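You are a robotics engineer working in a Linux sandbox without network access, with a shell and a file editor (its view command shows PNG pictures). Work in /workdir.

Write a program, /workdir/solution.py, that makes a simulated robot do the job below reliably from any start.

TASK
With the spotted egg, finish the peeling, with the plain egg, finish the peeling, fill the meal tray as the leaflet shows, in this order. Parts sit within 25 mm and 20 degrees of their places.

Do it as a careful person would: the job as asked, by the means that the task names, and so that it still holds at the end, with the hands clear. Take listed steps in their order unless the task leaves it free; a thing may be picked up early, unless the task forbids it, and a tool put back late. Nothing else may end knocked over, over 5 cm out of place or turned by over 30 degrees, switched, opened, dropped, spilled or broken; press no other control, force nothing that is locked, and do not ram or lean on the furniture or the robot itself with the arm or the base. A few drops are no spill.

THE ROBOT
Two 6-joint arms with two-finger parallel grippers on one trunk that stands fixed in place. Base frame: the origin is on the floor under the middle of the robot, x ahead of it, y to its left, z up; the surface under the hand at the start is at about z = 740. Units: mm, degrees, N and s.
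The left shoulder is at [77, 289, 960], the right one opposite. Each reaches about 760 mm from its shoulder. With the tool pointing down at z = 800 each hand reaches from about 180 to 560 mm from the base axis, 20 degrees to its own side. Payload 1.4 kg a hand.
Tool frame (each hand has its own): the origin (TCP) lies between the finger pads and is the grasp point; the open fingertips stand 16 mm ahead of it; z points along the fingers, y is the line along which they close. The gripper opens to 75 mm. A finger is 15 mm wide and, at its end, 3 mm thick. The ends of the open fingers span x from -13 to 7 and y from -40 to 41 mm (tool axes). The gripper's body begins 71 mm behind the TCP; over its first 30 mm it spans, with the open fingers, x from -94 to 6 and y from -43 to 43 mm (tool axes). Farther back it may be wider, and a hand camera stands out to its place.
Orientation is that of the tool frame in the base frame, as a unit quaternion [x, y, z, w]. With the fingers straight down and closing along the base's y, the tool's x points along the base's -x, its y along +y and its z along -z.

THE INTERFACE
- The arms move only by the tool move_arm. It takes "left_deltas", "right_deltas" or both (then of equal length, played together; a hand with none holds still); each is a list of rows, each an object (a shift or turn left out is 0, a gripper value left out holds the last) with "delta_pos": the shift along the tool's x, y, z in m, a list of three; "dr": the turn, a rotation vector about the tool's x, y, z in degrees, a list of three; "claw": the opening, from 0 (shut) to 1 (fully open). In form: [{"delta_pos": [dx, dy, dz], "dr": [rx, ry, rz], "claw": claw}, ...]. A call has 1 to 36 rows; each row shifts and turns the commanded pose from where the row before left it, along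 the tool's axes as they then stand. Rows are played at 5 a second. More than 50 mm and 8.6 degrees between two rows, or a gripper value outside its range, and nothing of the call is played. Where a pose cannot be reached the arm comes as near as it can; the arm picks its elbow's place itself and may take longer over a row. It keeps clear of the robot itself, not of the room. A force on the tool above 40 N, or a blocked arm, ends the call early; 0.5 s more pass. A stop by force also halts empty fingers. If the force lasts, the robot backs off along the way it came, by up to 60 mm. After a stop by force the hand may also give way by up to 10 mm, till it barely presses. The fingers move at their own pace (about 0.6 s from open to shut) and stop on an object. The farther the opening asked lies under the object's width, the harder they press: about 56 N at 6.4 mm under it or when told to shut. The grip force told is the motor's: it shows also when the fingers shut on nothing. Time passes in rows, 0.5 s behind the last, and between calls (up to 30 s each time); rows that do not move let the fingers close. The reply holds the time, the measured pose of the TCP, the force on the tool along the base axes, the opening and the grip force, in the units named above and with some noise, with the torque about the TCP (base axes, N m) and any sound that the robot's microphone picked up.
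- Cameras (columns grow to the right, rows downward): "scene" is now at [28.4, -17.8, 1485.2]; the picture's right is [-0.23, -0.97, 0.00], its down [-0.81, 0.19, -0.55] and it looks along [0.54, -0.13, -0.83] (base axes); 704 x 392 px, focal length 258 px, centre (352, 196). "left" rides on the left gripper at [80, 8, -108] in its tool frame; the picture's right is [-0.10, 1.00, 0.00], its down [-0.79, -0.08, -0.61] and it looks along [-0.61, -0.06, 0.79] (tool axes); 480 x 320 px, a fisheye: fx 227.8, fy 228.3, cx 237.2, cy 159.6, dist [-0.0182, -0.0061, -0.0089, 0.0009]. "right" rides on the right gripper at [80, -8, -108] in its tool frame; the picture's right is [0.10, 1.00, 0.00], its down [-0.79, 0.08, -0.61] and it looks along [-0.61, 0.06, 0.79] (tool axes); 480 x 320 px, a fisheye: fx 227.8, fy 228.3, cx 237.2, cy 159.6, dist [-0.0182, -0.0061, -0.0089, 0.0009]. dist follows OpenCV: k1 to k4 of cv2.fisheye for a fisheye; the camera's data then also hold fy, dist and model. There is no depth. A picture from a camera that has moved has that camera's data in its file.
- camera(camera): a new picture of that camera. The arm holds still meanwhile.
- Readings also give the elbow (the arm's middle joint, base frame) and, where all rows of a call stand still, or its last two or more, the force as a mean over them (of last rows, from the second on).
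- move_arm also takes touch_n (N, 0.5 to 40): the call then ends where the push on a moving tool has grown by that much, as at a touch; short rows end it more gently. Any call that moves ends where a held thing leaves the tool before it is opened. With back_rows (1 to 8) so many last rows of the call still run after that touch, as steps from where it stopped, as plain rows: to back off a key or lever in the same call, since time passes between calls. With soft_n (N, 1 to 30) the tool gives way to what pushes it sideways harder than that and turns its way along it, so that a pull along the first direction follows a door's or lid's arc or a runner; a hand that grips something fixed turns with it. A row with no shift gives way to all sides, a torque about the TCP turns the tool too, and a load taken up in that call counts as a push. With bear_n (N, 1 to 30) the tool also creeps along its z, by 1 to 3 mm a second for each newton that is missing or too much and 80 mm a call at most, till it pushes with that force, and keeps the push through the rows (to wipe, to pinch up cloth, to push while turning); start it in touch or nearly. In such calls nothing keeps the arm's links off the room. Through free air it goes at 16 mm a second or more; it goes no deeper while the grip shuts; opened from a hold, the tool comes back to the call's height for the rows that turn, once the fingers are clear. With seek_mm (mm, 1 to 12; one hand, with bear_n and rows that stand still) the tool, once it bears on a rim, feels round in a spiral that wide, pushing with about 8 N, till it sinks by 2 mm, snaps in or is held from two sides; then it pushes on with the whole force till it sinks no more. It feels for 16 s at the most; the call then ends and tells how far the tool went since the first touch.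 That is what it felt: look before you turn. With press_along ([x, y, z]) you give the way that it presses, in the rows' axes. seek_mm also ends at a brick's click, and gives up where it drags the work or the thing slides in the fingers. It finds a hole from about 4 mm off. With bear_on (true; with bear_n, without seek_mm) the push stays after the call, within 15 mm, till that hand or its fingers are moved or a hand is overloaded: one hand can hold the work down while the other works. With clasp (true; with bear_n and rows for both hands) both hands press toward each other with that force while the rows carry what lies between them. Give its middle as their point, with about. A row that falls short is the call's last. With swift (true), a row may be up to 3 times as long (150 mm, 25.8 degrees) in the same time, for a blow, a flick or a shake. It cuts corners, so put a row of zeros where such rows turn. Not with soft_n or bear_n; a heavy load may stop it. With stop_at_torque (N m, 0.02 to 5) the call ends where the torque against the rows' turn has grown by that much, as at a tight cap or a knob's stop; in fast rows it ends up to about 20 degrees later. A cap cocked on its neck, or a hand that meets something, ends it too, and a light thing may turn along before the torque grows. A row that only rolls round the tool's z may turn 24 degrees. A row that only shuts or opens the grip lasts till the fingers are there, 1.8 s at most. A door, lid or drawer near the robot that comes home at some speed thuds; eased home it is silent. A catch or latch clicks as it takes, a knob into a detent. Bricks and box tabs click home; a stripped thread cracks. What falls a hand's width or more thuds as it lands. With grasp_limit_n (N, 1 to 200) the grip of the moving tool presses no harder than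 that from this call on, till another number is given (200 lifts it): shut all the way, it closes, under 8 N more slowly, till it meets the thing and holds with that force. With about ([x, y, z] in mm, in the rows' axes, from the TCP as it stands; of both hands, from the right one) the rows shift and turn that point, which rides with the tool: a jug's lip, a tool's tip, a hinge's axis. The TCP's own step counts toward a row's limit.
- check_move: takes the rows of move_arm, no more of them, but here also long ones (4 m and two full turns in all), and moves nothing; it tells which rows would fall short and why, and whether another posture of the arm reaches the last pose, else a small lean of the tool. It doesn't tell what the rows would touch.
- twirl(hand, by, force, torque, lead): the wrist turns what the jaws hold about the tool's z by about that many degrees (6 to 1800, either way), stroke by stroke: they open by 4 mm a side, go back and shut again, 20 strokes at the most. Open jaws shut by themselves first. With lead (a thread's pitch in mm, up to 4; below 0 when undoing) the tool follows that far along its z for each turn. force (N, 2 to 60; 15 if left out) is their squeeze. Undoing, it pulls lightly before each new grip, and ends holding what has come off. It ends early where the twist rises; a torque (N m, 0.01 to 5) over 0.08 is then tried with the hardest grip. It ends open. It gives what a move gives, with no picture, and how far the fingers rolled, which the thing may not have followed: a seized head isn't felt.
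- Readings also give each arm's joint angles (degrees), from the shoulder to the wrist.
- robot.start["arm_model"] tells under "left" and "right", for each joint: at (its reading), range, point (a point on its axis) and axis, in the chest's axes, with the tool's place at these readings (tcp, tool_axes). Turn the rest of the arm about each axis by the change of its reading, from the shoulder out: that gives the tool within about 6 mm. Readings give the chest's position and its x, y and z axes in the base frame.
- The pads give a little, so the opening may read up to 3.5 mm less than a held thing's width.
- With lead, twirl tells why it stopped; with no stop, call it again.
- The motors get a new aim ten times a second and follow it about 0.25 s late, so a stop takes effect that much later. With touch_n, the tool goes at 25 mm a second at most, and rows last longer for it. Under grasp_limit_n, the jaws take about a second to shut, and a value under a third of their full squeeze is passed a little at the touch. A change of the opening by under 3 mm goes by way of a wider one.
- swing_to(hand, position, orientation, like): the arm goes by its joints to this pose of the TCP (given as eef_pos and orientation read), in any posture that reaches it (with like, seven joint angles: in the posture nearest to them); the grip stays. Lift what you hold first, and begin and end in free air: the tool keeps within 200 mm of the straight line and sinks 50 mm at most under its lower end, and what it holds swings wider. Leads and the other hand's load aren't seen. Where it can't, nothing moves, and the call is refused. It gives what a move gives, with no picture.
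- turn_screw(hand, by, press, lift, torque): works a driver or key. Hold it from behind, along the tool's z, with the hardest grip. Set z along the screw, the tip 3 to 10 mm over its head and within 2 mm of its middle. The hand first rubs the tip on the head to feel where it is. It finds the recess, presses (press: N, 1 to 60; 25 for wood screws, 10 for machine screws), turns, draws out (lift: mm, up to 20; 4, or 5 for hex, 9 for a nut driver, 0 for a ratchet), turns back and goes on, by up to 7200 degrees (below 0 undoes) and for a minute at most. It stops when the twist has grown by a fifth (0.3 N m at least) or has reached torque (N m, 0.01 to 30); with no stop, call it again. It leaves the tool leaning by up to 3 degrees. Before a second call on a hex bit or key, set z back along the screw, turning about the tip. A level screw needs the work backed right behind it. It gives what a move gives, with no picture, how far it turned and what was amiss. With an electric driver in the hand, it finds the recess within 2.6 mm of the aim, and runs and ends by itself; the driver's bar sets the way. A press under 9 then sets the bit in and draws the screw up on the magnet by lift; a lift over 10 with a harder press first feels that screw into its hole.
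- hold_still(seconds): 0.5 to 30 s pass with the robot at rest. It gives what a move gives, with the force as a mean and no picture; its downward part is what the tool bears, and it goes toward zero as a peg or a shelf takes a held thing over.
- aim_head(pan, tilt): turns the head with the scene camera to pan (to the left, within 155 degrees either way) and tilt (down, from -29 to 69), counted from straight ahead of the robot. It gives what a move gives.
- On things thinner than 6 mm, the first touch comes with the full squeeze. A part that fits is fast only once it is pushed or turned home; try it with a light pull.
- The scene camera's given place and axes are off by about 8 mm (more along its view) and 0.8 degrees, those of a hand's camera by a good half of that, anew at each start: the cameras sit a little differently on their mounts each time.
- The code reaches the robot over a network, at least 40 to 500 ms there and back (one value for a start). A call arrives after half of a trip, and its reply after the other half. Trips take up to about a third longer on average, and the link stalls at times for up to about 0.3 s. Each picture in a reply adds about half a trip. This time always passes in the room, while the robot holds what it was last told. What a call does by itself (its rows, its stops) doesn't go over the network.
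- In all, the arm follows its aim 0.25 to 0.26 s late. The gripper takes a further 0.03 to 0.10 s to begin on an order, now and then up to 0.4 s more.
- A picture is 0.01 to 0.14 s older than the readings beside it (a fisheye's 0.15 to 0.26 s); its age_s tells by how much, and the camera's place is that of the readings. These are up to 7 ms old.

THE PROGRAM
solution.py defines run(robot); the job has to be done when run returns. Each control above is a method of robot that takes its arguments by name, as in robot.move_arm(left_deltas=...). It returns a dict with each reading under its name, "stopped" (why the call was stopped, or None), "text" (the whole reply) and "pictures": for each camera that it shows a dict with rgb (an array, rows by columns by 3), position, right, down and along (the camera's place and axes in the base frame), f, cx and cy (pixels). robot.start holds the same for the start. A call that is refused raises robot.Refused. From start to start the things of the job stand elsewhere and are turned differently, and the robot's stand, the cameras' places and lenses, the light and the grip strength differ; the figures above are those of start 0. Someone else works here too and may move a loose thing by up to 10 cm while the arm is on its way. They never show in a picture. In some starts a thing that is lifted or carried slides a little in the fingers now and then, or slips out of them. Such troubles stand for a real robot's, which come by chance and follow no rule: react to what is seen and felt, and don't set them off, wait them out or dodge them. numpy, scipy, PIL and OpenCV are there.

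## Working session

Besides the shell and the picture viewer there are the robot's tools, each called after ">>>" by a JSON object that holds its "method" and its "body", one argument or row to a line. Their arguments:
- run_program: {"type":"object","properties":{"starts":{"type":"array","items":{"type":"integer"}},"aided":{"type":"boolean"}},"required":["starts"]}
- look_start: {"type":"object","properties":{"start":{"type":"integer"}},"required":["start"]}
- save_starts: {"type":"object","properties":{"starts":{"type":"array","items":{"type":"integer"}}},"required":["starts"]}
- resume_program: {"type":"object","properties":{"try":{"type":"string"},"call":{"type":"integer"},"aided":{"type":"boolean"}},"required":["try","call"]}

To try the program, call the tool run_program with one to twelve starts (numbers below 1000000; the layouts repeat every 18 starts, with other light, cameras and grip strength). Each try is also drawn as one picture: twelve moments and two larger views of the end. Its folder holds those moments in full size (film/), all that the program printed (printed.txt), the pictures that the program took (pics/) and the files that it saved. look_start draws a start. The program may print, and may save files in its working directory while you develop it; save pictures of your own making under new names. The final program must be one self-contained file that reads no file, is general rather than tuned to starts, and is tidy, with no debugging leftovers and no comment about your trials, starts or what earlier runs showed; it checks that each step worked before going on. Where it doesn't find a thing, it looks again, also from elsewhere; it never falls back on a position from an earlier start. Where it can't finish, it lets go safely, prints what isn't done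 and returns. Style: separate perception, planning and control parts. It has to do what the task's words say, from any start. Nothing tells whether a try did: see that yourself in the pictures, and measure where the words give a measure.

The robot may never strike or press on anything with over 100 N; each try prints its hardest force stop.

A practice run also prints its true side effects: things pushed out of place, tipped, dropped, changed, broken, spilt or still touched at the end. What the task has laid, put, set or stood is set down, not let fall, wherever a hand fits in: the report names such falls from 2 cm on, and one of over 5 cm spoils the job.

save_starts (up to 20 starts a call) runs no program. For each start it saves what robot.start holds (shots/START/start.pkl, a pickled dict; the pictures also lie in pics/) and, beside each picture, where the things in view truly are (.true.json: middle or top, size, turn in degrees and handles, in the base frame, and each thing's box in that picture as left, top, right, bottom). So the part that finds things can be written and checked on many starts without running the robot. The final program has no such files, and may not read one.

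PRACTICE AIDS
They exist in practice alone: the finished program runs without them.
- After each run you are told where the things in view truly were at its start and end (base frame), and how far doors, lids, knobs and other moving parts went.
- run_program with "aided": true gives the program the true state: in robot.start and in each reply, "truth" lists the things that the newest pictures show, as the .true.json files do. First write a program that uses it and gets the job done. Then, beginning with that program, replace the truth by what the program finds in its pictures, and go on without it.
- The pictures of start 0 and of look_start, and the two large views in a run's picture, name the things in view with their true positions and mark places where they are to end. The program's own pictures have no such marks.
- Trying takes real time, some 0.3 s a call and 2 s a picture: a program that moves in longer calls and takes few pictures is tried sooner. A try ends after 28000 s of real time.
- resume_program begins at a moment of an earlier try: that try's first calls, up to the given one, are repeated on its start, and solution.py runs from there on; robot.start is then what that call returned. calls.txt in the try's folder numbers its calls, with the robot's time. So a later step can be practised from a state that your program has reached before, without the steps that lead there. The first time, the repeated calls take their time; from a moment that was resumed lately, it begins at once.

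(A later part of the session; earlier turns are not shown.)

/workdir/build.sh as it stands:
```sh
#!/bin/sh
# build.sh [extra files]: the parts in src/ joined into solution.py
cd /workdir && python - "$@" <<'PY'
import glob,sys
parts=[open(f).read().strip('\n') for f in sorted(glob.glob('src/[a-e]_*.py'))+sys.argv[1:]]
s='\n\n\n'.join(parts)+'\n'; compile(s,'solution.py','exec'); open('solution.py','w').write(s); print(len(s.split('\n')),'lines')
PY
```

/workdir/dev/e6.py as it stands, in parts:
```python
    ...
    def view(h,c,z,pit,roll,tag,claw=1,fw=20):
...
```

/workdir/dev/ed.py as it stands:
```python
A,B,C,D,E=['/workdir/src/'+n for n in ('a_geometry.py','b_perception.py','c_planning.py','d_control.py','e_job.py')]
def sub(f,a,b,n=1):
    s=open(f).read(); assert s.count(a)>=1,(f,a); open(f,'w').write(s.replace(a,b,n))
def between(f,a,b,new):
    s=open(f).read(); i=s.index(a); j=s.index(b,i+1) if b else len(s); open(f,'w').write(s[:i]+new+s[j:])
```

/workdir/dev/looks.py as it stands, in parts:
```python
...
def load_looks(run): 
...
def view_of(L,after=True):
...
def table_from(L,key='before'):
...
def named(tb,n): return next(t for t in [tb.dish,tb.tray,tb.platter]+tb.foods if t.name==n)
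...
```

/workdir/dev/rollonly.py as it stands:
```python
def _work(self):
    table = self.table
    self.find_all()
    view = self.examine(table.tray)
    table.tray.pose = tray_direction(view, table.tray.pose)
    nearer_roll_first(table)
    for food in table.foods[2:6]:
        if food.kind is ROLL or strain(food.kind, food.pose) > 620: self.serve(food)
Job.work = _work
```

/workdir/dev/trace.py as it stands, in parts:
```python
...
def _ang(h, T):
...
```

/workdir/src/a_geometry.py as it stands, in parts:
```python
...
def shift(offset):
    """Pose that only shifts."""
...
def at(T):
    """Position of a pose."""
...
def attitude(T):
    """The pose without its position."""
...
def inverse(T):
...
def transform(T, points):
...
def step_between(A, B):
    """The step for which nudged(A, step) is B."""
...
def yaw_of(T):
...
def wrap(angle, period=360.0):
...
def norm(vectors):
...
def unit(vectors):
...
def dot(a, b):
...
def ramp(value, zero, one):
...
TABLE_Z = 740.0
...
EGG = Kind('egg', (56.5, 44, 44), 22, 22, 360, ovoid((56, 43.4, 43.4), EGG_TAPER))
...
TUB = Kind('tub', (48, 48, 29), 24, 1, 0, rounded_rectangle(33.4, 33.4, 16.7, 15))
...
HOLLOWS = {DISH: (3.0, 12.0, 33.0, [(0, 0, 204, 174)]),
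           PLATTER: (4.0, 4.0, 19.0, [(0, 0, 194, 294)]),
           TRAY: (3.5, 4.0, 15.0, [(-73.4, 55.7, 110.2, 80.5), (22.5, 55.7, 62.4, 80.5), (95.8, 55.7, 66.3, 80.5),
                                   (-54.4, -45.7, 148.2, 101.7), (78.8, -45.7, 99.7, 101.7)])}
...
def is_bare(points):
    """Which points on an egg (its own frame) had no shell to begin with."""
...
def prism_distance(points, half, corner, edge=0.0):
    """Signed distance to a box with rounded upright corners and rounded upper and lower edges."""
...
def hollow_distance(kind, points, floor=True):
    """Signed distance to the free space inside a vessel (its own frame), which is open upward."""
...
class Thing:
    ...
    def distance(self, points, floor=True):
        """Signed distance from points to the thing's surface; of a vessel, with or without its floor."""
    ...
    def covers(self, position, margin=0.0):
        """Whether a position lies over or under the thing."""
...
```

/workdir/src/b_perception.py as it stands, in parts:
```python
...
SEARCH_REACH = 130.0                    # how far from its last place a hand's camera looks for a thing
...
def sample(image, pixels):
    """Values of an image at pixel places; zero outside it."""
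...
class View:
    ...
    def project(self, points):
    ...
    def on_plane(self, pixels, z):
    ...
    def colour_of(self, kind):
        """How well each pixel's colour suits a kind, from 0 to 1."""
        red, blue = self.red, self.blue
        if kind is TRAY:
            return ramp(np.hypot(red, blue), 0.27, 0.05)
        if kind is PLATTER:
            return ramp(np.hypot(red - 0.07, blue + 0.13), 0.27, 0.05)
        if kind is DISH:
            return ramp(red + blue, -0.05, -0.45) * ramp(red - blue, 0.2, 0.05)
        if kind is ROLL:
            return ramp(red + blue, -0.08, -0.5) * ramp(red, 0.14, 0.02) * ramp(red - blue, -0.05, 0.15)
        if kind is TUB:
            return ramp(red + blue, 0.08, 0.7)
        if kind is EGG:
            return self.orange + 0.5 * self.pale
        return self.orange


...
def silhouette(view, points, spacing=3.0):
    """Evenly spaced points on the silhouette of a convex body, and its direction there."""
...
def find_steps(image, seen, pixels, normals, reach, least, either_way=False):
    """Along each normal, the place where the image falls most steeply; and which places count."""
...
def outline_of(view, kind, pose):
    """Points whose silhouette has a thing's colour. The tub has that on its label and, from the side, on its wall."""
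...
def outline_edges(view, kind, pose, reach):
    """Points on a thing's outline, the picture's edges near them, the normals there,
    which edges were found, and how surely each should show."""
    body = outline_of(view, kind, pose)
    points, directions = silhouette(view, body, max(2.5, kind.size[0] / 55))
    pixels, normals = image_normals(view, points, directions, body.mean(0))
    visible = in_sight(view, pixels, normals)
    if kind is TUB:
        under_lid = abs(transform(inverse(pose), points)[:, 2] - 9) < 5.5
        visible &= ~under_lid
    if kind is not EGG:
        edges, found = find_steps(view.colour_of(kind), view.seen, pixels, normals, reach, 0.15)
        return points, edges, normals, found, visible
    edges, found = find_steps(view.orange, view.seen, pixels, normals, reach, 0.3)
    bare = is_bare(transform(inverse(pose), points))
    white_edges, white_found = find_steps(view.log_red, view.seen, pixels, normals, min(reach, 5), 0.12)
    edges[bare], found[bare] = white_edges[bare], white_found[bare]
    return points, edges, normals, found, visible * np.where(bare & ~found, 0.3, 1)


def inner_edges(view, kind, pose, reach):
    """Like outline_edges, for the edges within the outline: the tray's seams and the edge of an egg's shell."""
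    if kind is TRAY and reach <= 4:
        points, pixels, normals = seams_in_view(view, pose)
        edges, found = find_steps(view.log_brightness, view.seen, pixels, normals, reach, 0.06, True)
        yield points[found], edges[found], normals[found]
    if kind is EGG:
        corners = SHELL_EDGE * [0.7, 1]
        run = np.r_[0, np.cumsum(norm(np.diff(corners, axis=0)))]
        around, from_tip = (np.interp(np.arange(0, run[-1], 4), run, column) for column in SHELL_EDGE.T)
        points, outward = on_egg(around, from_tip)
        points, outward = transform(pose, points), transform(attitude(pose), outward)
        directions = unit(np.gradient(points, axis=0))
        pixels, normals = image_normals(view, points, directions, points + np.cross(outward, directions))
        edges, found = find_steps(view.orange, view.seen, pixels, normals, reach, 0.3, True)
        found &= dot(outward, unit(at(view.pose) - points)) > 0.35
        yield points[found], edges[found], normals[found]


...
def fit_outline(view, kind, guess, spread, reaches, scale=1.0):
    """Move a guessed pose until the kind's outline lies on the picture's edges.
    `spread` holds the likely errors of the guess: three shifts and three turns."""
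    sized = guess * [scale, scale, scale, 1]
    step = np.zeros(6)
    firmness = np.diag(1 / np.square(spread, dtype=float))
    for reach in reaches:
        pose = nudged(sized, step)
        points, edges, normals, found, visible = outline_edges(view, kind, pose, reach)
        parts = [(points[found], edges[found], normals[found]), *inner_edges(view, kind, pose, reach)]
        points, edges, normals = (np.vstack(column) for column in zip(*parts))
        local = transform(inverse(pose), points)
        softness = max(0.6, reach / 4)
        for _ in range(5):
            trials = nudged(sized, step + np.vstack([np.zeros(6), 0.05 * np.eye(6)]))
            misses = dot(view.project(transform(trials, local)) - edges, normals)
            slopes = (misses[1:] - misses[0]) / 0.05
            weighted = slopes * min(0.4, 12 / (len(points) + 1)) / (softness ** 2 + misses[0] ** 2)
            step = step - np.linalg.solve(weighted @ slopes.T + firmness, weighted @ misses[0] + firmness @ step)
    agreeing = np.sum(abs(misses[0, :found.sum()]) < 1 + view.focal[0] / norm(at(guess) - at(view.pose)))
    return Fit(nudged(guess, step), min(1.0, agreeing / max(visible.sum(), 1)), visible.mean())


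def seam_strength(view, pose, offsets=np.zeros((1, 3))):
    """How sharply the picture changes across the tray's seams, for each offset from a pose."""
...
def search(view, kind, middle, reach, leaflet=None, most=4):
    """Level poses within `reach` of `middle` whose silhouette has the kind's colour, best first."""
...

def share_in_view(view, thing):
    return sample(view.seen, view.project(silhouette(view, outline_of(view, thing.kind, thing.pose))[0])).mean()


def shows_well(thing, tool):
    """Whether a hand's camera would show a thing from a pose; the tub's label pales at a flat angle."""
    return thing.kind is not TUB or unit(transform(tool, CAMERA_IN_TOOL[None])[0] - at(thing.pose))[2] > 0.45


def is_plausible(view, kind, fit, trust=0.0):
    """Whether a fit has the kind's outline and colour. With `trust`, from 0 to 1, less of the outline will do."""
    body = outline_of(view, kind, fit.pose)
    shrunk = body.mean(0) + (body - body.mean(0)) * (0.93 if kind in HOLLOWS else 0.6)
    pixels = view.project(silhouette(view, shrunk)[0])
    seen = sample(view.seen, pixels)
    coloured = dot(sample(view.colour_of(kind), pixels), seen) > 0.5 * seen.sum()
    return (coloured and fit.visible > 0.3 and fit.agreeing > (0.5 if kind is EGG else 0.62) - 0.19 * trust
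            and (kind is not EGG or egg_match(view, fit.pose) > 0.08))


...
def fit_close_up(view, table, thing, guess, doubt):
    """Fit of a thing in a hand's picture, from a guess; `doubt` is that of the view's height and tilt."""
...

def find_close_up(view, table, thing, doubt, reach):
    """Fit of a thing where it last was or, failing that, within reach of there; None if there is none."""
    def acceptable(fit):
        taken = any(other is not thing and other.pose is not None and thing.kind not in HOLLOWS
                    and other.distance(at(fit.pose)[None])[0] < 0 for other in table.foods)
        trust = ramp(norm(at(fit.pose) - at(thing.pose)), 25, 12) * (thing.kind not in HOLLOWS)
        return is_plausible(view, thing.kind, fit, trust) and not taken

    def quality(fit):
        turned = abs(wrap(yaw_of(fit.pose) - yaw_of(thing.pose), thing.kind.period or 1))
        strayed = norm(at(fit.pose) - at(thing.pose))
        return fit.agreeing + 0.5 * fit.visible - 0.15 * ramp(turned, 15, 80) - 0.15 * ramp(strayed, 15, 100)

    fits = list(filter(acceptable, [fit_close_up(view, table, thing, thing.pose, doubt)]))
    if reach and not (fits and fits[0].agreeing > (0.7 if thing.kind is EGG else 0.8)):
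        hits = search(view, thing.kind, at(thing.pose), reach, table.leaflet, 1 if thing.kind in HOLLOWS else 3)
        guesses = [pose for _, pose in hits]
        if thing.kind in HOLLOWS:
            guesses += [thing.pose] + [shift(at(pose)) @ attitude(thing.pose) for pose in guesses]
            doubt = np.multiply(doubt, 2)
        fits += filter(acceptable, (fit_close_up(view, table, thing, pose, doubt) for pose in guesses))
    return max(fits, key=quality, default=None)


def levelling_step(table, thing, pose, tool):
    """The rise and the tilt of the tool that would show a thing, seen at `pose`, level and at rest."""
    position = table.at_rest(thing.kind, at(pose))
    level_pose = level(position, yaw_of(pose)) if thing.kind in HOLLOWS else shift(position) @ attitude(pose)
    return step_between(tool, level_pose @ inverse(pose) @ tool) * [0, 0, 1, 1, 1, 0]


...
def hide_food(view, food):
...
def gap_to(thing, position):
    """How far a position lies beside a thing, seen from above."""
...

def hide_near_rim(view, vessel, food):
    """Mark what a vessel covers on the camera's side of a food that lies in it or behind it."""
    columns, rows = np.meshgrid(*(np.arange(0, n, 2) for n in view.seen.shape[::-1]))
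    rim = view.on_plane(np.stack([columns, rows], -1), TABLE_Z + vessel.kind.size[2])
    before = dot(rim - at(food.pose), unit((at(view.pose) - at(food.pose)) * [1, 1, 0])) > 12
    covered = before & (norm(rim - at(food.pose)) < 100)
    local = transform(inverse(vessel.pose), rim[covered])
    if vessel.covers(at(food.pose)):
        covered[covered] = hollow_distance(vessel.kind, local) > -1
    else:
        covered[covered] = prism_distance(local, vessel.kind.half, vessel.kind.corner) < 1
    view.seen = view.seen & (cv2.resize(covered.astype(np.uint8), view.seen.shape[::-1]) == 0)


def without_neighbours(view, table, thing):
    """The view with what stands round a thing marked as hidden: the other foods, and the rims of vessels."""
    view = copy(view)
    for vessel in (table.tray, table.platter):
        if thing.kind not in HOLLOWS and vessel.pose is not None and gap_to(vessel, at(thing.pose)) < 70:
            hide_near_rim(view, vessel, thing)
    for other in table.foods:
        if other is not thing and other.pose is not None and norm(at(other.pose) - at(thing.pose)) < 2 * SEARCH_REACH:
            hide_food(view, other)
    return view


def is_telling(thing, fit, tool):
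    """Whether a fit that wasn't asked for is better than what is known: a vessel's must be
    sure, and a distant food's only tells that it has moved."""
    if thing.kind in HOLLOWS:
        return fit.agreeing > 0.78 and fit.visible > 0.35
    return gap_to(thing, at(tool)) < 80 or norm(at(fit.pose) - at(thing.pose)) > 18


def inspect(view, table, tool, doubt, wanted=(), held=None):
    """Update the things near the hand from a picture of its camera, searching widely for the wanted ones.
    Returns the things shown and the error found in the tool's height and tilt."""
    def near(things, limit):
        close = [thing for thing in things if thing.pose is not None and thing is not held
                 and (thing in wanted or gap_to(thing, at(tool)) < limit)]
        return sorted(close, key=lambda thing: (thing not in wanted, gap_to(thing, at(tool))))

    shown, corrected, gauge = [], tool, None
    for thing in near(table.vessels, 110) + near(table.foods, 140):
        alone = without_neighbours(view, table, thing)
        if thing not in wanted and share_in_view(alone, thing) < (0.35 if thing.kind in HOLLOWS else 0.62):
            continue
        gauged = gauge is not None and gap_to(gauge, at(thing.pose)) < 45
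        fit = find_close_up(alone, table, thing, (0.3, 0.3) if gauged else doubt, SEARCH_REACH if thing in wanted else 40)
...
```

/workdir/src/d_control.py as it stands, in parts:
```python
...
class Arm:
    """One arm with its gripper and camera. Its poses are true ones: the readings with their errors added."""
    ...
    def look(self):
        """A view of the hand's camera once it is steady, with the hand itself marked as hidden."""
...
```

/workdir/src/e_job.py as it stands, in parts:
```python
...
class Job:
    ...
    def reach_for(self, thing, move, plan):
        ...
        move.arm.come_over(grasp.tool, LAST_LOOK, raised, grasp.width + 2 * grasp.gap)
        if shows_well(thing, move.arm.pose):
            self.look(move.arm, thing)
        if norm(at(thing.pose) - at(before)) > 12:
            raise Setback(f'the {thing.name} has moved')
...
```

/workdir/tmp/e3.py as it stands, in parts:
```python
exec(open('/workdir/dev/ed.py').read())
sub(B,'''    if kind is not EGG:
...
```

View /workdir/tmp/a.png

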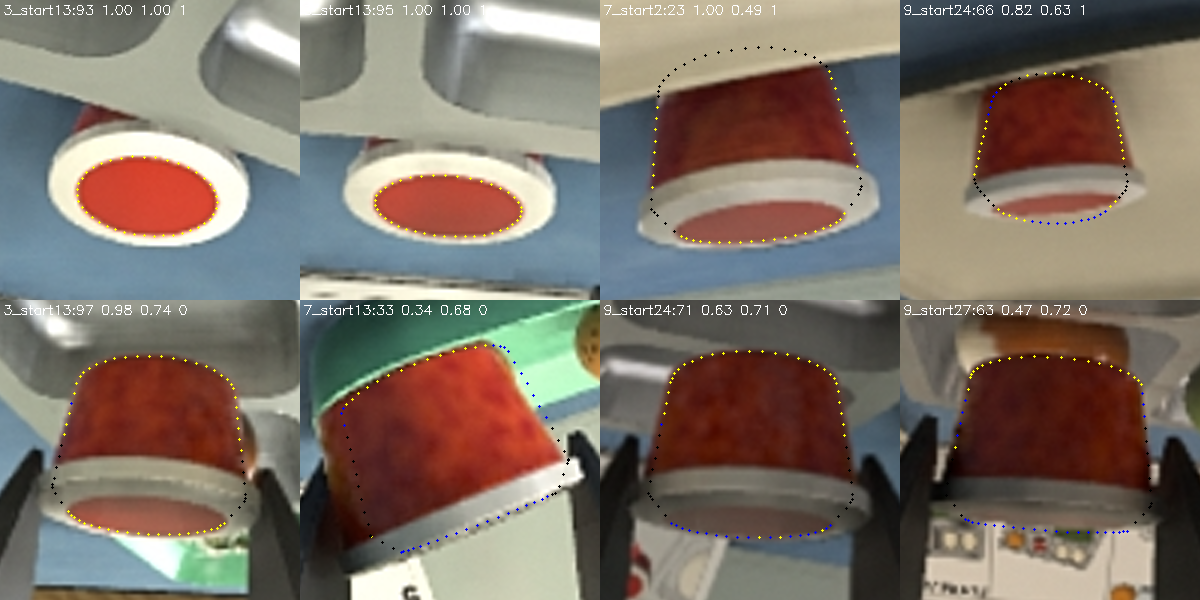

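```bash
cd /workdir && cat > tmp/e4.py <<'EOF'
exec(open('/workdir/dev/ed.py').read())
between(B,'''    if kind is TUB:
        under_lid''','def inner_edges','''    local = transform(inverse(pose), points)
    if kind is EGG:
        faint = is_bare(local)
        edges, found = find_steps(view.orange, view.seen, pixels, normals, reach, 0.3)
        white_edges, white_found = find_steps(view.log_red, view.seen, pixels, normals, min(reach, 5), 0.12)
        edges[faint], found[faint] = white_edges[faint], white_found[faint]
    else:
        faint = (local[:, 2] > 3.5) & (kind is TUB and local[:, 2].min() < 0)
        edges, found = find_steps(view.colour_of(kind), view.seen, pixels, normals, reach, 0.15)
    return points, edges, normals, found, visible * np.where(faint & ~found, 0.3, 1)


''')
sub(B,'''    which edges were found, and how surely each should show."""''','''    which edges were found, and how surely each should show: an egg's white and the tub's lid are faint."""''')
sub(B,'''    shrunk = body.mean(0) + (body - body.mean(0)) * (0.93 if kind in HOLLOWS else 0.6)
''','''    middle = (body.min(0) + body.max(0)) / 2
    shrunk = middle + (body - middle) * (0.93 if kind in HOLLOWS else 0.6)
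''')
between(B,'def shows_well','def is_plausible','')
sub(E,'''        if shows_well(thing, move.arm.pose):
            self.look(move.arm, thing)
''','''        self.look(move.arm, thing)
''')
EOF
python tmp/e4.py; sed -n '/^def outline_edges/,/^def inner_edges/p' src/b_perception.py; python dev/tubbench.py new; python tmp/cmp_tub.py old new; python dev/tubshow.py 4 029_start24:67 029_start24:68 027_start2:23 029_start24:66 023_start13:97 027_start13:33 029_start24:71 029_start27:63
```

```text
def outline_edges(view, kind, pose, reach):
    """Points on a thing's outline, the picture's edges near them, the normals there,
    which edges were found, and how surely each should show: an egg's white and the tub's lid are faint."""
    body = outline_of(view, kind, pose)
    points, directions = silhouette(view, body, max(2.5, kind.size[0] / 55))
    pixels, normals = image_normals(view, points, directions, body.mean(0))
    visible = in_sight(view, pixels, normals)
    local = transform(inverse(pose), points)
    if kind is EGG:
        faint = is_bare(local)
        edges, found = find_steps(view.orange, view.seen, pixels, normals, reach, 0.3)
        white_edges, white_found = find_steps(view.log_red, view.seen, pixels, normals, min(reach, 5), 0.12)
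        edges[faint], found[faint] = white_edges[faint], white_found[faint]
    else:
        faint = (local[:, 2] > 3.5) & (kind is TUB and local[:, 2].min() < 0)
        edges, found = find_steps(view.colour_of(kind), view.seen, pixels, normals, reach, 0.15)
    return points, edges, normals, found, visible * np.where(faint & ~found, 0.3, 1)


def inner_edges(view, kind, pose, reach):
held | flat | 16 | missing 12 (wanted 0) err p50/p90/max [2. 3. 3.] | missing 3 (wanted 0) err p50/p90/max [ 4.  9. 12.]
held | steep | 6 | missing 0 (wanted 0) err p50/p90/max [6. 8. 9.] | missing 0 (wanted 0) err p50/p90/max [6. 8. 9.]
tray | flat | 29 | missing 1 (wanted 0) err p50/p90/max [ 4.  9. 12.] | missing 1 (wanted 0) err p50/p90/max [ 5.  9. 12.]
tray | steep | 90 | missing 7 (wanted 0) err p50/p90/max [ 4.  9. 18.] | missing 7 (wanted 0) err p50/p90/max [ 4.  9. 18.]
free | flat | 51 | missing 5 (wanted 4) err p50/p90/max [ 4. 10. 30.] | missing 4 (wanted 3) err p50/p90/max [ 3.  5. 30.]
free | steep | 81 | missing 3 (wanted 1) err p50/p90/max [ 3.  6. 11.] | missing 3 (wanted 1) err p50/p90/max [ 3.  6. 11.]
('024_start8', 59) (False, True, False) 0.57 None None None None
('024_start8', 60) (False, True, False) 0.97 None None None None
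('027_start13', 21) (False, True, False) 0.46 [ 6. -2.  0.] [3. 0. 1.] 1.0 0.91
('027_start13', 31) (False, True, False) 0.50 [ 5. -2.  1.] [1. 0. 2.] 1.0 0.9
('027_start13', 32) (False, True, False) 0.36 [11. -3.  0.] [4. 2. 2.] 0.93 0.91
('027_start2', 23) (False, True, False) 0.35 [5. 0. 0.] [-0.  1.  1.] 1.0 0.92
('029_start24', 65) (False, True, False) 0.58 [ -4. -24.  -9.] [ 1.  2. -5.] 0.64 0.84
('029_start24', 67) (False, True, False) 0.38 [-12. -23.  -5.] None 0.46 None
('029_start24', 68) (False, True, False) 0.51 [ 1.  1. -0.] None 1.0 None
```

View /workdir/tmp/a.png

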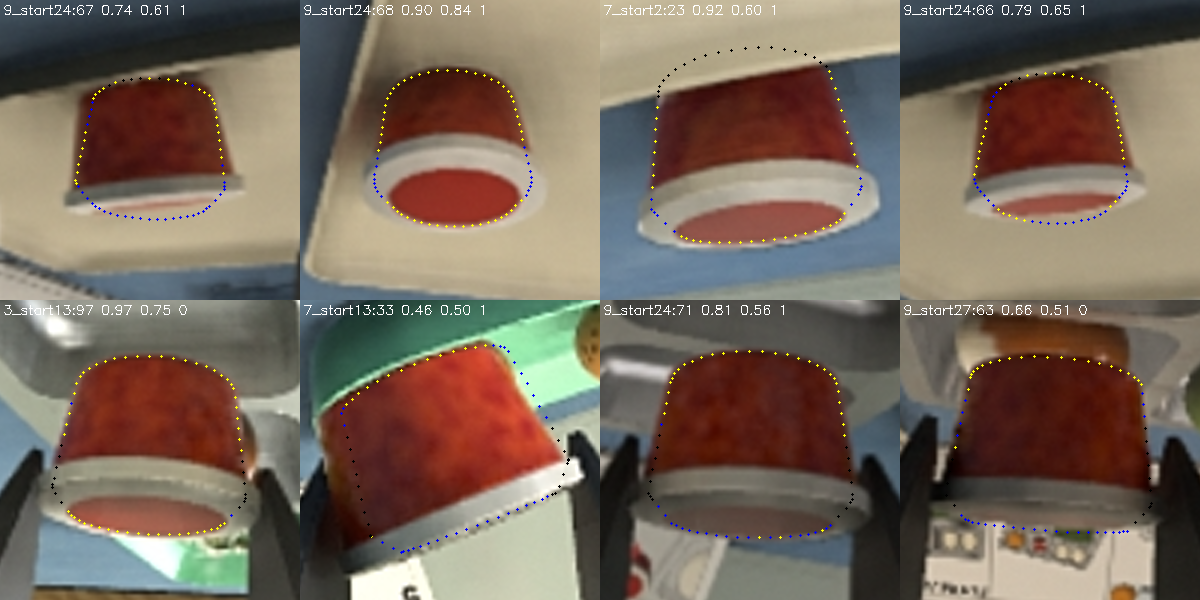

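```bash
cd /workdir && cat > tmp/e5.py <<'EOF'
exec(open('/workdir/dev/ed.py').read())
between(B,'def hide_near_rim','def is_telling','''def without_neighbours(view, table, thing):
    """The view with the other foods round a thing marked as hidden."""
    view = copy(view)
    for other in table.foods:
        if other is not thing and other.pose is not None and norm(at(other.pose) - at(thing.pose)) < 2 * SEARCH_REACH:
            hide_food(view, other)
    return view


def without_rims(view, table, kind, position):
    """The view with what the tray and the platter cover before a food that lies in or behind them marked as hidden."""
    view = copy(view)
    for vessel in (table.tray, table.platter):
        if kind in HOLLOWS or vessel.pose is None or gap_to(vessel, position) > 70:
            continue
        columns, rows = np.meshgrid(*(np.arange(0, n, 2) for n in view.seen.shape[::-1]))
        rim = view.on_plane(np.stack([columns, rows], -1), TABLE_Z + vessel.kind.size[2])
        before = dot(rim - position, unit((at(view.pose) - position) * [1, 1, 0])) > 12
        covered = before & (norm(rim - position) < 100)
        local = transform(inverse(vessel.pose), rim[covered])
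        if vessel.covers(position):
            covered[covered] = hollow_distance(vessel.kind, local) > -1
        else:
            covered[covered] = prism_distance(local, vessel.kind.half, vessel.kind.corner) < 1
        view.seen = view.seen & (cv2.resize(covered.astype(np.uint8), view.seen.shape[::-1]) == 0)
    return view


''')
between(B,'def find_close_up','def levelling_step','''def find_close_up(view, table, thing, doubt, reach):
    """Fit of a thing where it last was or, failing that, within reach of there; None if there is none."""
    kind = thing.kind

    def fits_from(guesses, doubt):
        for guess in guesses:
            clear = without_rims(view, table, kind, at(guess))
            fit = fit_close_up(clear, table, thing, guess, doubt)
            taken = any(other is not thing and other.pose is not None and kind not in HOLLOWS
                        and other.distance(at(fit.pose)[None])[0] < 0 for other in table.foods)
            trust = ramp(norm(at(fit.pose) - at(thing.pose)), 25, 12) * (kind not in HOLLOWS)
            if is_plausible(clear, kind, fit, trust) and not taken:
                yield fit

    def quality(fit):
        turned = abs(wrap(yaw_of(fit.pose) - yaw_of(thing.pose), kind.period or 1))
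        strayed = norm(at(fit.pose) - at(thing.pose))
        return fit.agreeing + 0.5 * fit.visible - 0.15 * ramp(turned, 15, 80) - 0.15 * ramp(strayed, 15, 100)

    fits = list(fits_from([thing.pose], doubt))
    if not (fits and fits[0].agreeing > (0.7 if kind is EGG else 0.8)):
        guesses = [pose for _, pose in search(view, kind, at(thing.pose), reach, table.leaflet, 1 if kind in HOLLOWS else 3)]
        if kind in HOLLOWS:
            guesses += [thing.pose] + [shift(at(pose)) @ attitude(thing.pose) for pose in guesses]
            doubt = np.multiply(doubt, 2)
        fits += fits_from(guesses, doubt)
    return max(fits, key=quality, default=None)


''')
sub(B,'''def share_in_view(view, thing):
    return''','''def share_in_view(view, table, thing):
    view = without_rims(view, table, thing.kind, at(thing.pose))
    return''')
sub(B,'share_in_view(alone, thing)','share_in_view(alone, table, thing)')
EOF
python tmp/e5.py; grep -n "find_close_up(" src/*.py;  python dev/tubbench.py new; python tmp/cmp_tub.py old new; ./build.sh dev/trace.py dev/rollonly.py
```

```text
src/b_perception.py:555:def find_close_up(view, table, thing, doubt, reach):
src/b_perception.py:685:        fit = find_close_up(alone, table, thing, (0.3, 0.3) if gauged else doubt, SEARCH_REACH if thing in wanted else 40)
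held | flat | 16 | missing 12 (wanted 0) err p50/p90/max [2. 3. 3.] | missing 3 (wanted 0) err p50/p90/max [ 4.  9. 12.]
held | steep | 6 | missing 0 (wanted 0) err p50/p90/max [6. 8. 9.] | missing 0 (wanted 0) err p50/p90/max [6. 8. 9.]
tray | flat | 29 | missing 1 (wanted 0) err p50/p90/max [ 4.  9. 12.] | missing 1 (wanted 0) err p50/p90/max [ 5.  9. 12.]
tray | steep | 90 | missing 7 (wanted 0) err p50/p90/max [ 4.  9. 18.] | missing 7 (wanted 0) err p50/p90/max [ 4.  9. 18.]
free | flat | 51 | missing 5 (wanted 4) err p50/p90/max [ 4. 10. 30.] | missing 3 (wanted 2) err p50/p90/max [ 3.  5. 25.]
free | steep | 81 | missing 3 (wanted 1) err p50/p90/max [ 3.  6. 11.] | missing 3 (wanted 1) err p50/p90/max [ 3.  6. 11.]
('024_start8', 59) (False, True, False) 0.57 None None None None
('024_start8', 60) (False, True, False) 0.97 None None None None
('027_start13', 21) (False, True, False) 0.46 [ 6. -2.  0.] [3. 0. 1.] 1.0 0.91
('027_start13', 31) (False, True, False) 0.50 [ 5. -2.  1.] [1. 0. 2.] 1.0 0.9
('027_start13', 32) (False, True, False) 0.36 [11. -3.  0.] [4. 2. 2.] 0.93 0.91
('027_start2', 23) (False, True, False) 0.35 [5. 0. 0.] [-0.  1.  1.] 1.0 0.92
('029_start24', 65) (False, True, False) 0.58 [ -4. -24.  -9.] [ 1.  2. -5.] 0.64 0.84
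('029_start24', 66) (False, True, False) 0.48 [-12. -28.  -8.] [ 3.  5. -5.] 0.5 0.7
('029_start24', 68) (False, True, False) 0.51 [ 1.  1. -0.] None 1.0 None
2573 lines
```

```bash
cd /workdir && cat > tmp/t3.py <<'EOF'
exec(open('/workdir/dev/looks.py').read())
L=load_looks('029_start24')[68]
v,tool,bgr=view_of(L); tb=table_from(L,'after'); t=named(tb,'tub'); print(at(t.pose)); t.pose=L['before']['tub']; print(at(t.pose))
v=without_neighbours(v,tb,t)
for s,p in search(v,TUB,at(t.pose),130,tb.leaflet,3):
    c=without_rims(v,tb,TUB,at(p)); f=fit_close_up(c,tb,t,p,(1,1)); print(s,at(p),at(f.pose),f.agreeing,f.visible,is_plausible(c,TUB,f))
    body=outline_of(c,TUB,f.pose); m=(body.min(0)+body.max(0))/2; px=c.project(silhouette(c,m+(body-m)*.6)[0]); print(sample(c.colour_of(TUB),px).mean())
EOF
python tmp/t3.py
```

```text
[ 594.2 -295.8  758.5]
[ 580.  -327.9  758.5]
```

>>> {"method": "run_program", "body": {
  "starts": [26,31,32,35],
  "aided": true
}}

```text
start 26: the program ran to its end; ended at 203 s after 110 calls; force stops 0; side effects: none; picture: runs/030_start26/film.png
truly, at the start (base frame, mm): spotted egg middle [540.0, 320.0, 765.0], turned -16.0 degrees; plain egg middle [535.0, 238.0, 765.0], turned 9.0 degrees; steel meal tray middle [547.0, 1.0, 753.0], turned -19.0 degrees; rice cake roll middle [797.0, -292.0, 758.0], turned 115.0 degrees; rice cake roll middle [602.0, -275.0, 762.0], turned -90.0 degrees; fried tempeh middle [278.0, -195.0, 749.0], turned 143.0 degrees; chilli sauce tub middle [485.0, -324.0, 758.0], turned -93.0 degrees; tangerine middle [457.0, -255.0, 767.0], turned -90.0 degrees; serving platter middle [565.0, -275.0, 747.0], turned -90.0 degrees; green peeling dish middle [540.0, 280.0, 755.0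], turned -90.0 degrees
truly, at the end (base frame, mm): spotted egg middle [540.0, 320.0, 765.0], turned -16.0 degrees; plain egg middle [535.0, 238.0, 765.0], turned 9.0 degrees; steel meal tray middle [547.0, 1.0, 753.0], turned -19.0 degrees; rice cake roll middle [470.0, -40.0, 762.0], turned 161.0 degrees; rice cake roll middle [488.0, 2.0, 762.0], turned -18.0 degrees; fried tempeh middle [278.0, -195.0, 749.0], turned 143.0 degrees; chilli sauce tub middle [485.0, -324.0, 758.0], turned -93.0 degrees; tangerine middle [457.0, -255.0, 767.0], turned -90.0 degrees; green peeling dish middle [540.0, 280.0, 755.0], turned -90.0 degrees; serving platter middle [565.0, -275.0, 747.0], turned -90.0 degrees
Not done: the spotted egg is not peeled; the plain egg is not peeled; the spotted egg is not in its place; the plain egg is not in its place; the tempeh is not in its place; the tub is not in its place; the tangerine is not in its place.

start 31: the program ran to its end; ended at 330 s after 155 calls; force stops 0; side effects: none; picture: runs/030_start31/film.png
truly, at the start (base frame, mm): spotted egg middle [540.0, 320.0, 765.0], turned -16.0 degrees; plain egg middle [535.0, 238.0, 765.0], turned 9.0 degrees; steel meal tray middle [515.0, 12.0, 753.0], turned -90.0 degrees; rice cake roll middle [538.0, -335.0, 762.0], turned 149.0 degrees; fried tempeh middle [568.0, -223.0, 753.0], turned -105.0 degrees; chilli sauce tub middle [702.0, 35.0, 754.0], turned -59.0 degrees; tangerine middle [446.0, -243.0, 767.0], turned -96.0 degrees; green peeling dish middle [540.0, 280.0, 755.0], turned -90.0 degrees; serving platter middle [551.0, -274.0, 747.0], turned -96.0 degrees
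truly, at the end (base frame, mm): spotted egg middle [540.0, 320.0, 765.0], turned -16.0 degrees; plain egg middle [535.0, 238.0, 765.0], turned 9.0 degrees; steel meal tray middle [514.0, 12.0, 753.0], turned -90.0 degrees; rice cake roll middle [446.0, 66.0, 762.0], turned -89.0 degrees; rice cake roll middle [492.0, 67.0, 762.0], turned -86.0 degrees; fried tempeh middle [568.0, -223.0, 753.0], turned -105.0 degrees; chilli sauce tub middle [570.0, -8.0, 758.0], turned -88.0 degrees; tangerine middle [445.0, -243.0, 767.0], turned -96.0 degrees; green peeling dish middle [540.0, 280.0, 755.0], turned -90.0 degrees; serving platter middle [550.0, -274.0, 747.0], turned -96.0 degrees
Not done: the spotted egg is not peeled; the plain egg is not peeled; the spotted egg is not in its place; the plain egg is not in its place; the tempeh is not in its place; the tangerine is not in its place.

start 32: the program ran to its end; ended at 340 s after 154 calls; force stops 0; side effects: none; picture: runs/030_start32/film.png
truly, at the start (base frame, mm): spotted egg middle [540.0, 220.0, 765.0], turned -16.0 degrees; plain egg middle [535.0, 138.0, 765.0], turned 9.0 degrees; steel meal tray middle [483.0, -99.0, 753.0], turned -84.0 degrees; rice cake roll middle [602.0, -375.0, 762.0], turned -90.0 degrees; fried tempeh middle [343.0, -325.0, 749.0], turned 175.0 degrees; chilli sauce tub middle [259.0, -341.0, 754.0], turned -94.0 degrees; tangerine middle [457.0, -355.0, 767.0], turned -90.0 degrees; green peeling dish middle [540.0, 180.0, 755.0], turned -90.0 degrees; serving platter middle [565.0, -375.0, 747.0], turned -90.0 degrees
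truly, at the end (base frame, mm): spotted egg middle [540.0, 220.0, 765.0], turned -16.0 degrees; plain egg middle [535.0, 138.0, 765.0], turned 9.0 degrees; steel meal tray middle [483.0, -99.0, 753.0], turned -84.0 degrees; rice cake roll middle [414.0, -57.0, 762.0], turned -83.0 degrees; rice cake roll middle [460.0, -43.0, 762.0], turned -81.0 degrees; fried tempeh middle [343.0, -325.0, 749.0], turned 175.0 degrees; chilli sauce tub middle [259.0, -341.0, 754.0], turned -94.0 degrees; tangerine middle [453.0, -355.0, 767.0], turned -90.0 degrees; serving platter middle [562.0, -375.0, 747.0], turned -90.0 degrees
Setback: no room to set the second roll down
Not done: the spotted egg is not peeled; the plain egg is not peeled; the spotted egg is not in its place; the plain egg is not in its place; the tempeh is not in its place; the tub is not in its place; the tangerine is not in its place.

start 35: the program ran to its end; ended at 265 s after 126 calls; force stops 0; side effects: none; picture: runs/030_start35/film.png
truly, at the start (base frame, mm): spotted egg middle [540.0, 270.0, 765.0], turned -16.0 degrees; plain egg middle [535.0, 188.0, 765.0], turned 9.0 degrees; steel meal tray middle [538.0, -50.0, 753.0], turned -94.0 degrees; rice cake roll middle [514.0, -480.0, 758.0], turned -177.0 degrees; rice cake roll middle [708.0, -41.0, 758.0], turned 82.0 degrees; fried tempeh middle [567.0, -274.0, 753.0], turned -171.0 degrees; chilli sauce tub middle [300.0, -237.0, 754.0], turned -7.0 degrees; tangerine middle [457.0, -305.0, 767.0], turned -90.0 degrees; green peeling dish middle [540.0, 230.0, 755.0], turned -90.0 degrees; serving platter middle [565.0, -325.0, 747.0], turned -90.0 degrees
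truly, at the end (base frame, mm): spotted egg middle [540.0, 270.0, 765.0], turned -16.0 degrees; plain egg middle [535.0, 188.0, 765.0], turned 9.0 degrees; steel meal tray middle [534.0, -52.0, 753.0], turned -95.0 degrees; rice cake roll middle [518.0, -3.0, 762.0], turned -90.0 degrees; rice cake roll middle [471.0, 11.0, 762.0], turned 85.0 degrees; fried tempeh middle [567.0, -276.0, 753.0], turned -171.0 degrees; chilli sauce tub middle [300.0, -237.0, 754.0], turned -7.0 degrees; tangerine middle [456.0, -306.0, 767.0], turned -91.0 degrees; serving platter middle [564.0, -327.0, 747.0], turned -90.0 degrees
Setback: the second roll is not where it was expected
Setback: the right arm stopped: stopped in row 2 (right hand): the held thing left the tool; the commanded pose is now the measured one
Setback: the right arm stopped: stopped in row 1 (right hand): the held thing left the tool; the commanded pose is now the measured one
Not done: the spotted egg is not peeled; the plain egg is not peeled; the spotted egg is not in its place; the plain egg is not in its place; the tempeh is not in its place; the tub is not in its place; the tangerine is not in its place.
```

```bash
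cd /workdir && for s in 26 31 32 35; do echo == $s; grep -E "DRAWN|rested|grip|SETBACK|SERVED|let go|MISSING" runs/030_start$s/trace.txt | cut -c1-200; done
```

```text
== 26
 22 t43 grip 15 r[603, -272, 770](r543 c-94 l-1 t9) opening 36.5 force 11.9
 32 t59 let go 44.0
 34 t60 SERVED first roll [  -0.9   -0.2 -177.8]
 46 t94 DRAWN second roll True [ 766.8 -310.   757.5] 113.62132864636483
 55 t115 DRAWN second roll True [ 762.3 -349.3  757.5] 113.05654258220137
 71 t141 rested r[754, -335, 774](r694 c-63 l43 t37) miss [ 1.5 -0.6  4.2 -0.1 -0.5 -0.3] aim [ -1.5   0.6 -18.7]
 73 t143 grip 30 r[754, -334, 772](r694 c-63 l43 t37) opening 36.0 force 27.1
 83 t159 let go 51.5
 97 t176 grip 15 r[672, -429, 762](r624 c5 l34 t0) opening 37.3 force 12.1
107 t196 let go 44.8
109 t197 SERVED second roll [   1.2    6.9 -179.5]
== 31
 20 t44 grip 15 r[525, -326, 769](r465 c-30 l16 t0) opening 36.6 force 15.4
 30 t65 let go 46.1
 32 t66 SERVED first roll [-2.6  0.9  2.3]
 45 t110 DRAWN second roll True [ 766.3 -334.3  757.5] 138.504450187564
 57 t139 DRAWN second roll True [ 759.4 -370.2  757.5] 133.88042785744955
 69 t171 rested r[767, -367, 774](r709 c-40 l44 t37) miss [ 5.3 -1.8  4.4 -0.4 -1.7 -0.3] aim [ -5.3   1.8 -19.5]
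 71 t174 grip 30 r[768, -367, 772](r710 c-40 l44 t38) opening 36.9 force 28.0
 82 t192 let go 52.2
 94 t210 grip 15 r[617, -446, 763](r576 c9 l29 t0) opening 36.6 force 15.6
104 t232 let go 42.5
106 t232 SERVED second roll [ 0.8 -0.1  1.5]
120 t264 grip 15 l[698, 38, 766](r689 c-7 l52 t0) opening 46.1 force 15.7
129 t283 let go 61.6
142 t304 grip 15 l[325, 21, 769](r384 c-23 l35 t0) opening 46.6 force 9.5
152 t322 let go 62.1
154 t323 SERVED tub [ 0.4  1.5 59.9]
== 32
 17 t35 grip 15 r[602, -378, 771](r547 c99 l-1 t-10) opening 36.4 force 12.2
 27 t53 let go 47.9
 29 t54 SERVED first roll [  -3.8    2.  -178.8]
 44 t102 DRAWN second roll True [ 804.3 -364.7  757.5] 19.766714653418425
 54 t129 DRAWN second roll True [ 799.2 -354.5  757.5] 18.20374601035888
 66 t161 DRAWN second roll True [ 795.1 -342.9  757.5] 16.694022433380397
 75 t189 DRAWN second roll True [ 780.4 -337.4  757.5] 16.17004740648712
 89 t219 DRAWN second roll True [ 775.8 -330.7  757.5] 16.6358310897813
101 t245 DRAWN second roll True [ 775.3 -331.3  757.5] 16.88972206242329
113 t266 grip 30 r[741, -346, 763](r682 c21 l48 t-10) opening 35.9 force 31.1
117 t273 SETBACK no room to set the second roll down
127 t290 let go 51.4
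141 t310 grip 15 r[552, -346, 764](r494 c-17 l10 t0) opening 37.1 force 14.4
151 t332 let go 42.6
153 t332 SERVED second roll [   5.5   -3.5 -179.4]
== 35
 19 t38 grip 15 r[516, -478, 763](r489 c28 l4 t-9) opening 36.3 force 15.5
 30 t60 let go 41.8
 32 t60 SERVED first roll [   2.3   -7.4 -175.7]
 35 t71 look#5 r[607, -76, 852](r591 c0 l38 t1) bias [ 7.9  2.4 -2.5] by [0.6 0.6 0.9] tray(4,-9,0;3) MISSING second roll cpu1.3
 35 t71 SETBACK the second roll is not where it was expected
 38 t76 let go 84.8
 60 t135 rested r[697, -59, 780](r681 c64 l28 t-37) miss [ 1.4 -0.1  8.8  0.2 -0.4  0.2] aim [ -1.4   0.1 -16.3]
 61 t138 SETBACK the right arm stopped: stopped in row 2 (right hand): the held thing left the tool; the commanded pose is now the measured one
 62 t138 SETBACK the right arm stopped: stopped in row 1 (right hand): the held thing left the tool; the commanded pose is now the measured one
 66 t145 let go 10.0
 83 t192 rested r[713, -106, 775](r681 c61 l33 t-37) miss [ 1.7  0.7  4.6  0.3 -0.3  0.2] aim [ -1.7  -0.7 -19.3]
 85 t194 grip 30 r[714, -106, 773](r681 c61 l33 t-37) opening 36.3 force 27.7
 96 t214 let go 51.8
111 t234 grip 15 r[585, -348, 768](r527 c27 l23 t0) opening 36.7 force 14.9
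123 t256 let go 42.2
125 t257 SERVED second roll [  -0.4    2.6 -178.9]
```

```bash
cd /workdir && sed -n '/^ 32 t60 SERVED/,/^ 96 /p' runs/030_start35/trace.txt | cut -c1-230; sed -n '/^101 t245 DRAWN/,/^127 /p' runs/030_start32/trace.txt | cut -c1-230; python dev/looks.py 030_start35 3 0.95 - 5 6 7 8 9 10 11 12 13
```

```text
 32 t60 SERVED first roll [   2.3   -7.4 -175.7]
 32 t60 plan cpu0.1 None
 32 t60 plan cpu2.8 4.3 r[689, -51, 766](r676 c57 l23 t0) -> r[479, -4, 770](r513 c54 l23 t0) gap9
 32 t60 relay cpu3.5 600
 32 t60 plan cpu0.1 None
 32 t60 plan cpu0.0 None
 35 t71 look#5 r[607, -76, 852](r591 c0 l38 t1) bias [ 7.9  2.4 -2.5] by [0.6 0.6 0.9] tray(4,-9,0;3) MISSING second roll cpu1.3
 35 t71 SETBACK the second roll is not where it was expected
 38 t76 let go 84.8
 38 t76 plan cpu0.0 None
 42 t90 look#6 l[612, -1, 859](r628 c0 l47 t-1) bias [ 7.2 -4.8 -6. ] by [ 7.2 -4.8 -6. ] tray(8,-6,0;3) seco(3,0,-0;2) cpu1.8
 42 t90 plan cpu0.1 None
 42 t90 plan cpu3.0 4.5 r[711, -37, 763](r702 c-118 l16 t0) -> r[478, -3, 766](r512 c53 l16 t0) gap9
 42 t90 relay cpu3.6 600
 42 t90 plan cpu0.1 None
 42 t90 plan cpu0.6 19.6 r[701, -73, 771](r679 c74 l33 t-37) -> r[573, -351, 776](r515 c18 l34 t-29) gap5
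 46 t112 look#7 r[659, -78, 832](r638 c72 l33 t-36) bias [14.8  2.  -2. ] by [5.3 0.1 0. ] tray(7,-7,0;3) seco(10,7,-0;3) cpu1.0
 49 t117 look#8 r[649, -67, 824](r633 c53 l28 t-37) bias [ 9.3  2.8 -2.7] by [-5.2  0.  -0.2] tray(7,-8,0;3) seco(6,-3,-0;3) cpu1.1
 53 t125 look#9 r[666, -64, 805](r650 c63 l28 t-36) bias [15.5  2.5 -2.5] by [ 6.1 -0.  -0. ] seco(15,5,-0;3) cpu0.2
 56 t130 down r[693, -58, 767](r677 c64 l27 t-36) miss [-3.   1.5 -3.6 -0.6  0.6 -0.2]
 60 t135 rested r[697, -59, 780](r681 c64 l28 t-37) miss [ 1.4 -0.1  8.8  0.2 -0.4  0.2] aim [ -1.4   0.1 -16.3]
 61 t138    >> ['stopped in row 2 (right hand): the held thing left the tool; the commanded pose is now the measured one']
 61 t138 SETBACK the right arm stopped: stopped in row 2 (right hand): the held thing left the tool; the commanded pose is now the measured one
 62 t138    >> ['stopped in row 1 (right hand): the held thing left the tool; the commanded pose is now the measured one']
 62 t138 SETBACK the right arm stopped: stopped in row 1 (right hand): the held thing left the tool; the commanded pose is now the measured one
 66 t145 let go 10.0
 66 t145 plan cpu0.2 None
 66 t145 plan cpu4.4 4.4 r[701, -90, 763](r674 c66 l17 t0) -> r[477, -7, 766](r509 c54 l17 t0) gap9
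 66 t145 relay cpu5.4 600
 66 t145 plan cpu0.1 None
 66 t145 plan cpu1.2 17.6 r[692, -97, 770](r663 c-112 l2 t36) -> r[386, -125, 772](r369 c-103 l3 t29) gap5
 70 t164 look#10 r[649, -94, 829](r623 c-114 l3 t36) bias [14.5  2.2 -3.8] by [ 3.  0. -0.] seco(6,0,-0;3) cpu0.3
 74 t177 look#11 r[661, -103, 831](r632 c59 l37 t-36) bias [15.6  2.3 -2.2] by [4.5 0.1 0.3] tray(6,-11,0;3) seco(13,4,-0;4) cpu0.7
 78 t184 look#12 r[689, -103, 800](r659 c61 l33 t-37) bias [16.7  2.3 -2.3] by [ 1.2 -0.   0. ] seco(14,5,-0;3) cpu0.2
 79 t187 down r[714, -105, 776](r682 c61 l33 t-37) miss [ 2.6  1.6  5.3  0.2 -0.5  0.1]
 83 t192 rested r[713, -106, 775](r681 c61 l33 t-37) miss [ 1.7  0.7  4.6  0.3 -0.3  0.2] aim [ -1.7  -0.7 -19.3]
 85 t194 grip 30 r[714, -106, 773](r681 c61 l33 t-37) opening 36.3 force 27.7
 89 t202 look#13 r[569, -347, 810](r511 c31 l30 t-28) bias [ 8.4  1.1 -3.9] by [-1.5  0.   0. ] temp(-2,-4,0;3) held seco(11,-0,-6;5) [ 0.7  0.2  1.6 -0.2 -3.4 -1.5] cpu0.4
 96 t214 let go 51.8
101 t245 DRAWN second roll True [ 775.3 -331.3  757.5] 16.88972206242329
101 t245 plan cpu0.7 13.7 r[735, -343, 763](r675 c20 l48 t-9) -> r[525, -407, 767](r477 c9 l48 t-1) gap9
104 t253 look#19 r[734, -332, 830](r674 c19 l48 t-10) bias [-1.3  0.   0.8] by [ 3.2 -0.  -0. ] seco(5,-2,-0;1) cpu0.4
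109 t260 look#20 r[736, -342, 786](r676 c21 l48 t-9) bias [-2.2  0.1  0.8] by [-1. -0.  0.] seco(7,-1,-0;1) cpu0.2
111 t263 down r[740, -346, 764](r681 c21 l48 t-9) miss [ 0.6 -0.7  0.6  0.1  0.2 -0. ]
113 t266 grip 30 r[741, -346, 763](r682 c21 l48 t-10) opening 35.9 force 31.1
117 t273 look#21 r[520, -418, 804](r475 c30 l46 t0) bias [-1.8  1.7  0.9] by [0.3 1.4 0.2] plat(-2,-5,0;1) tang(-1,-2,0;0) held seco(8,-1,-5;-0) [-0.5 -0.   4.7 -0.1  6.3  1.1] cpu0.4
117 t273 SETBACK no room to set the second roll down
121 t279 look#22 r[515, -330, 809](r456 c-18 l49 t-11) bias [-2.3  0.5  0.7] by [ 0.1 -0.6  0.4] plat(-1,1,0;0) tang(1,-0,0;0) held seco(8,-2,-5;-2) [-0.2  0.   1.   0.   0.5  0.5] cpu0.5
127 t290 let go 51.4
```

View /workdir/tmp/a.png

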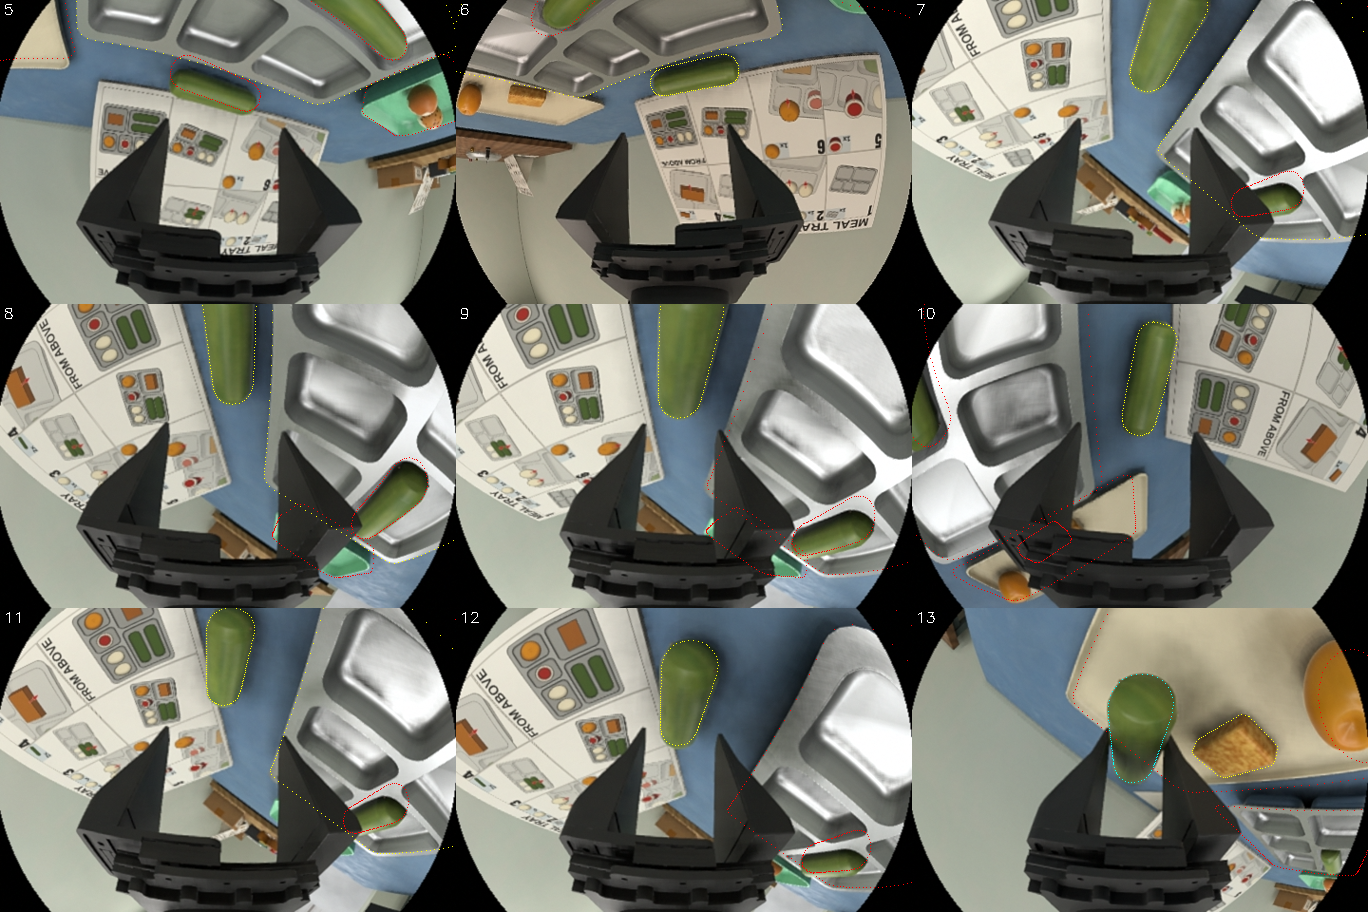

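```bash
cd /workdir && cat >> dev/trace.py <<'EOF'
_MOV = open('moves.txt', 'w', buffering=1); _play0 = Arm._play
def _play(s, commands, *a, **k):
    try: _play0(s, commands, *a, **k)
    finally: print(_S['calls'], len(commands), _ang(s.hand, s.pose), 'cmd-read', step_between(s.reading, commands[-1]), 'trim', s.trim, 'open', s.opening, 'F', s.reply[s.hand + '_ft_force'], 'j', s.reply.get(s.hand + '_joint angles'), file=_MOV)
Arm._play = _play
EOF
./build.sh dev/trace.py dev/rollonly.py
```

```text
2578 lines
```

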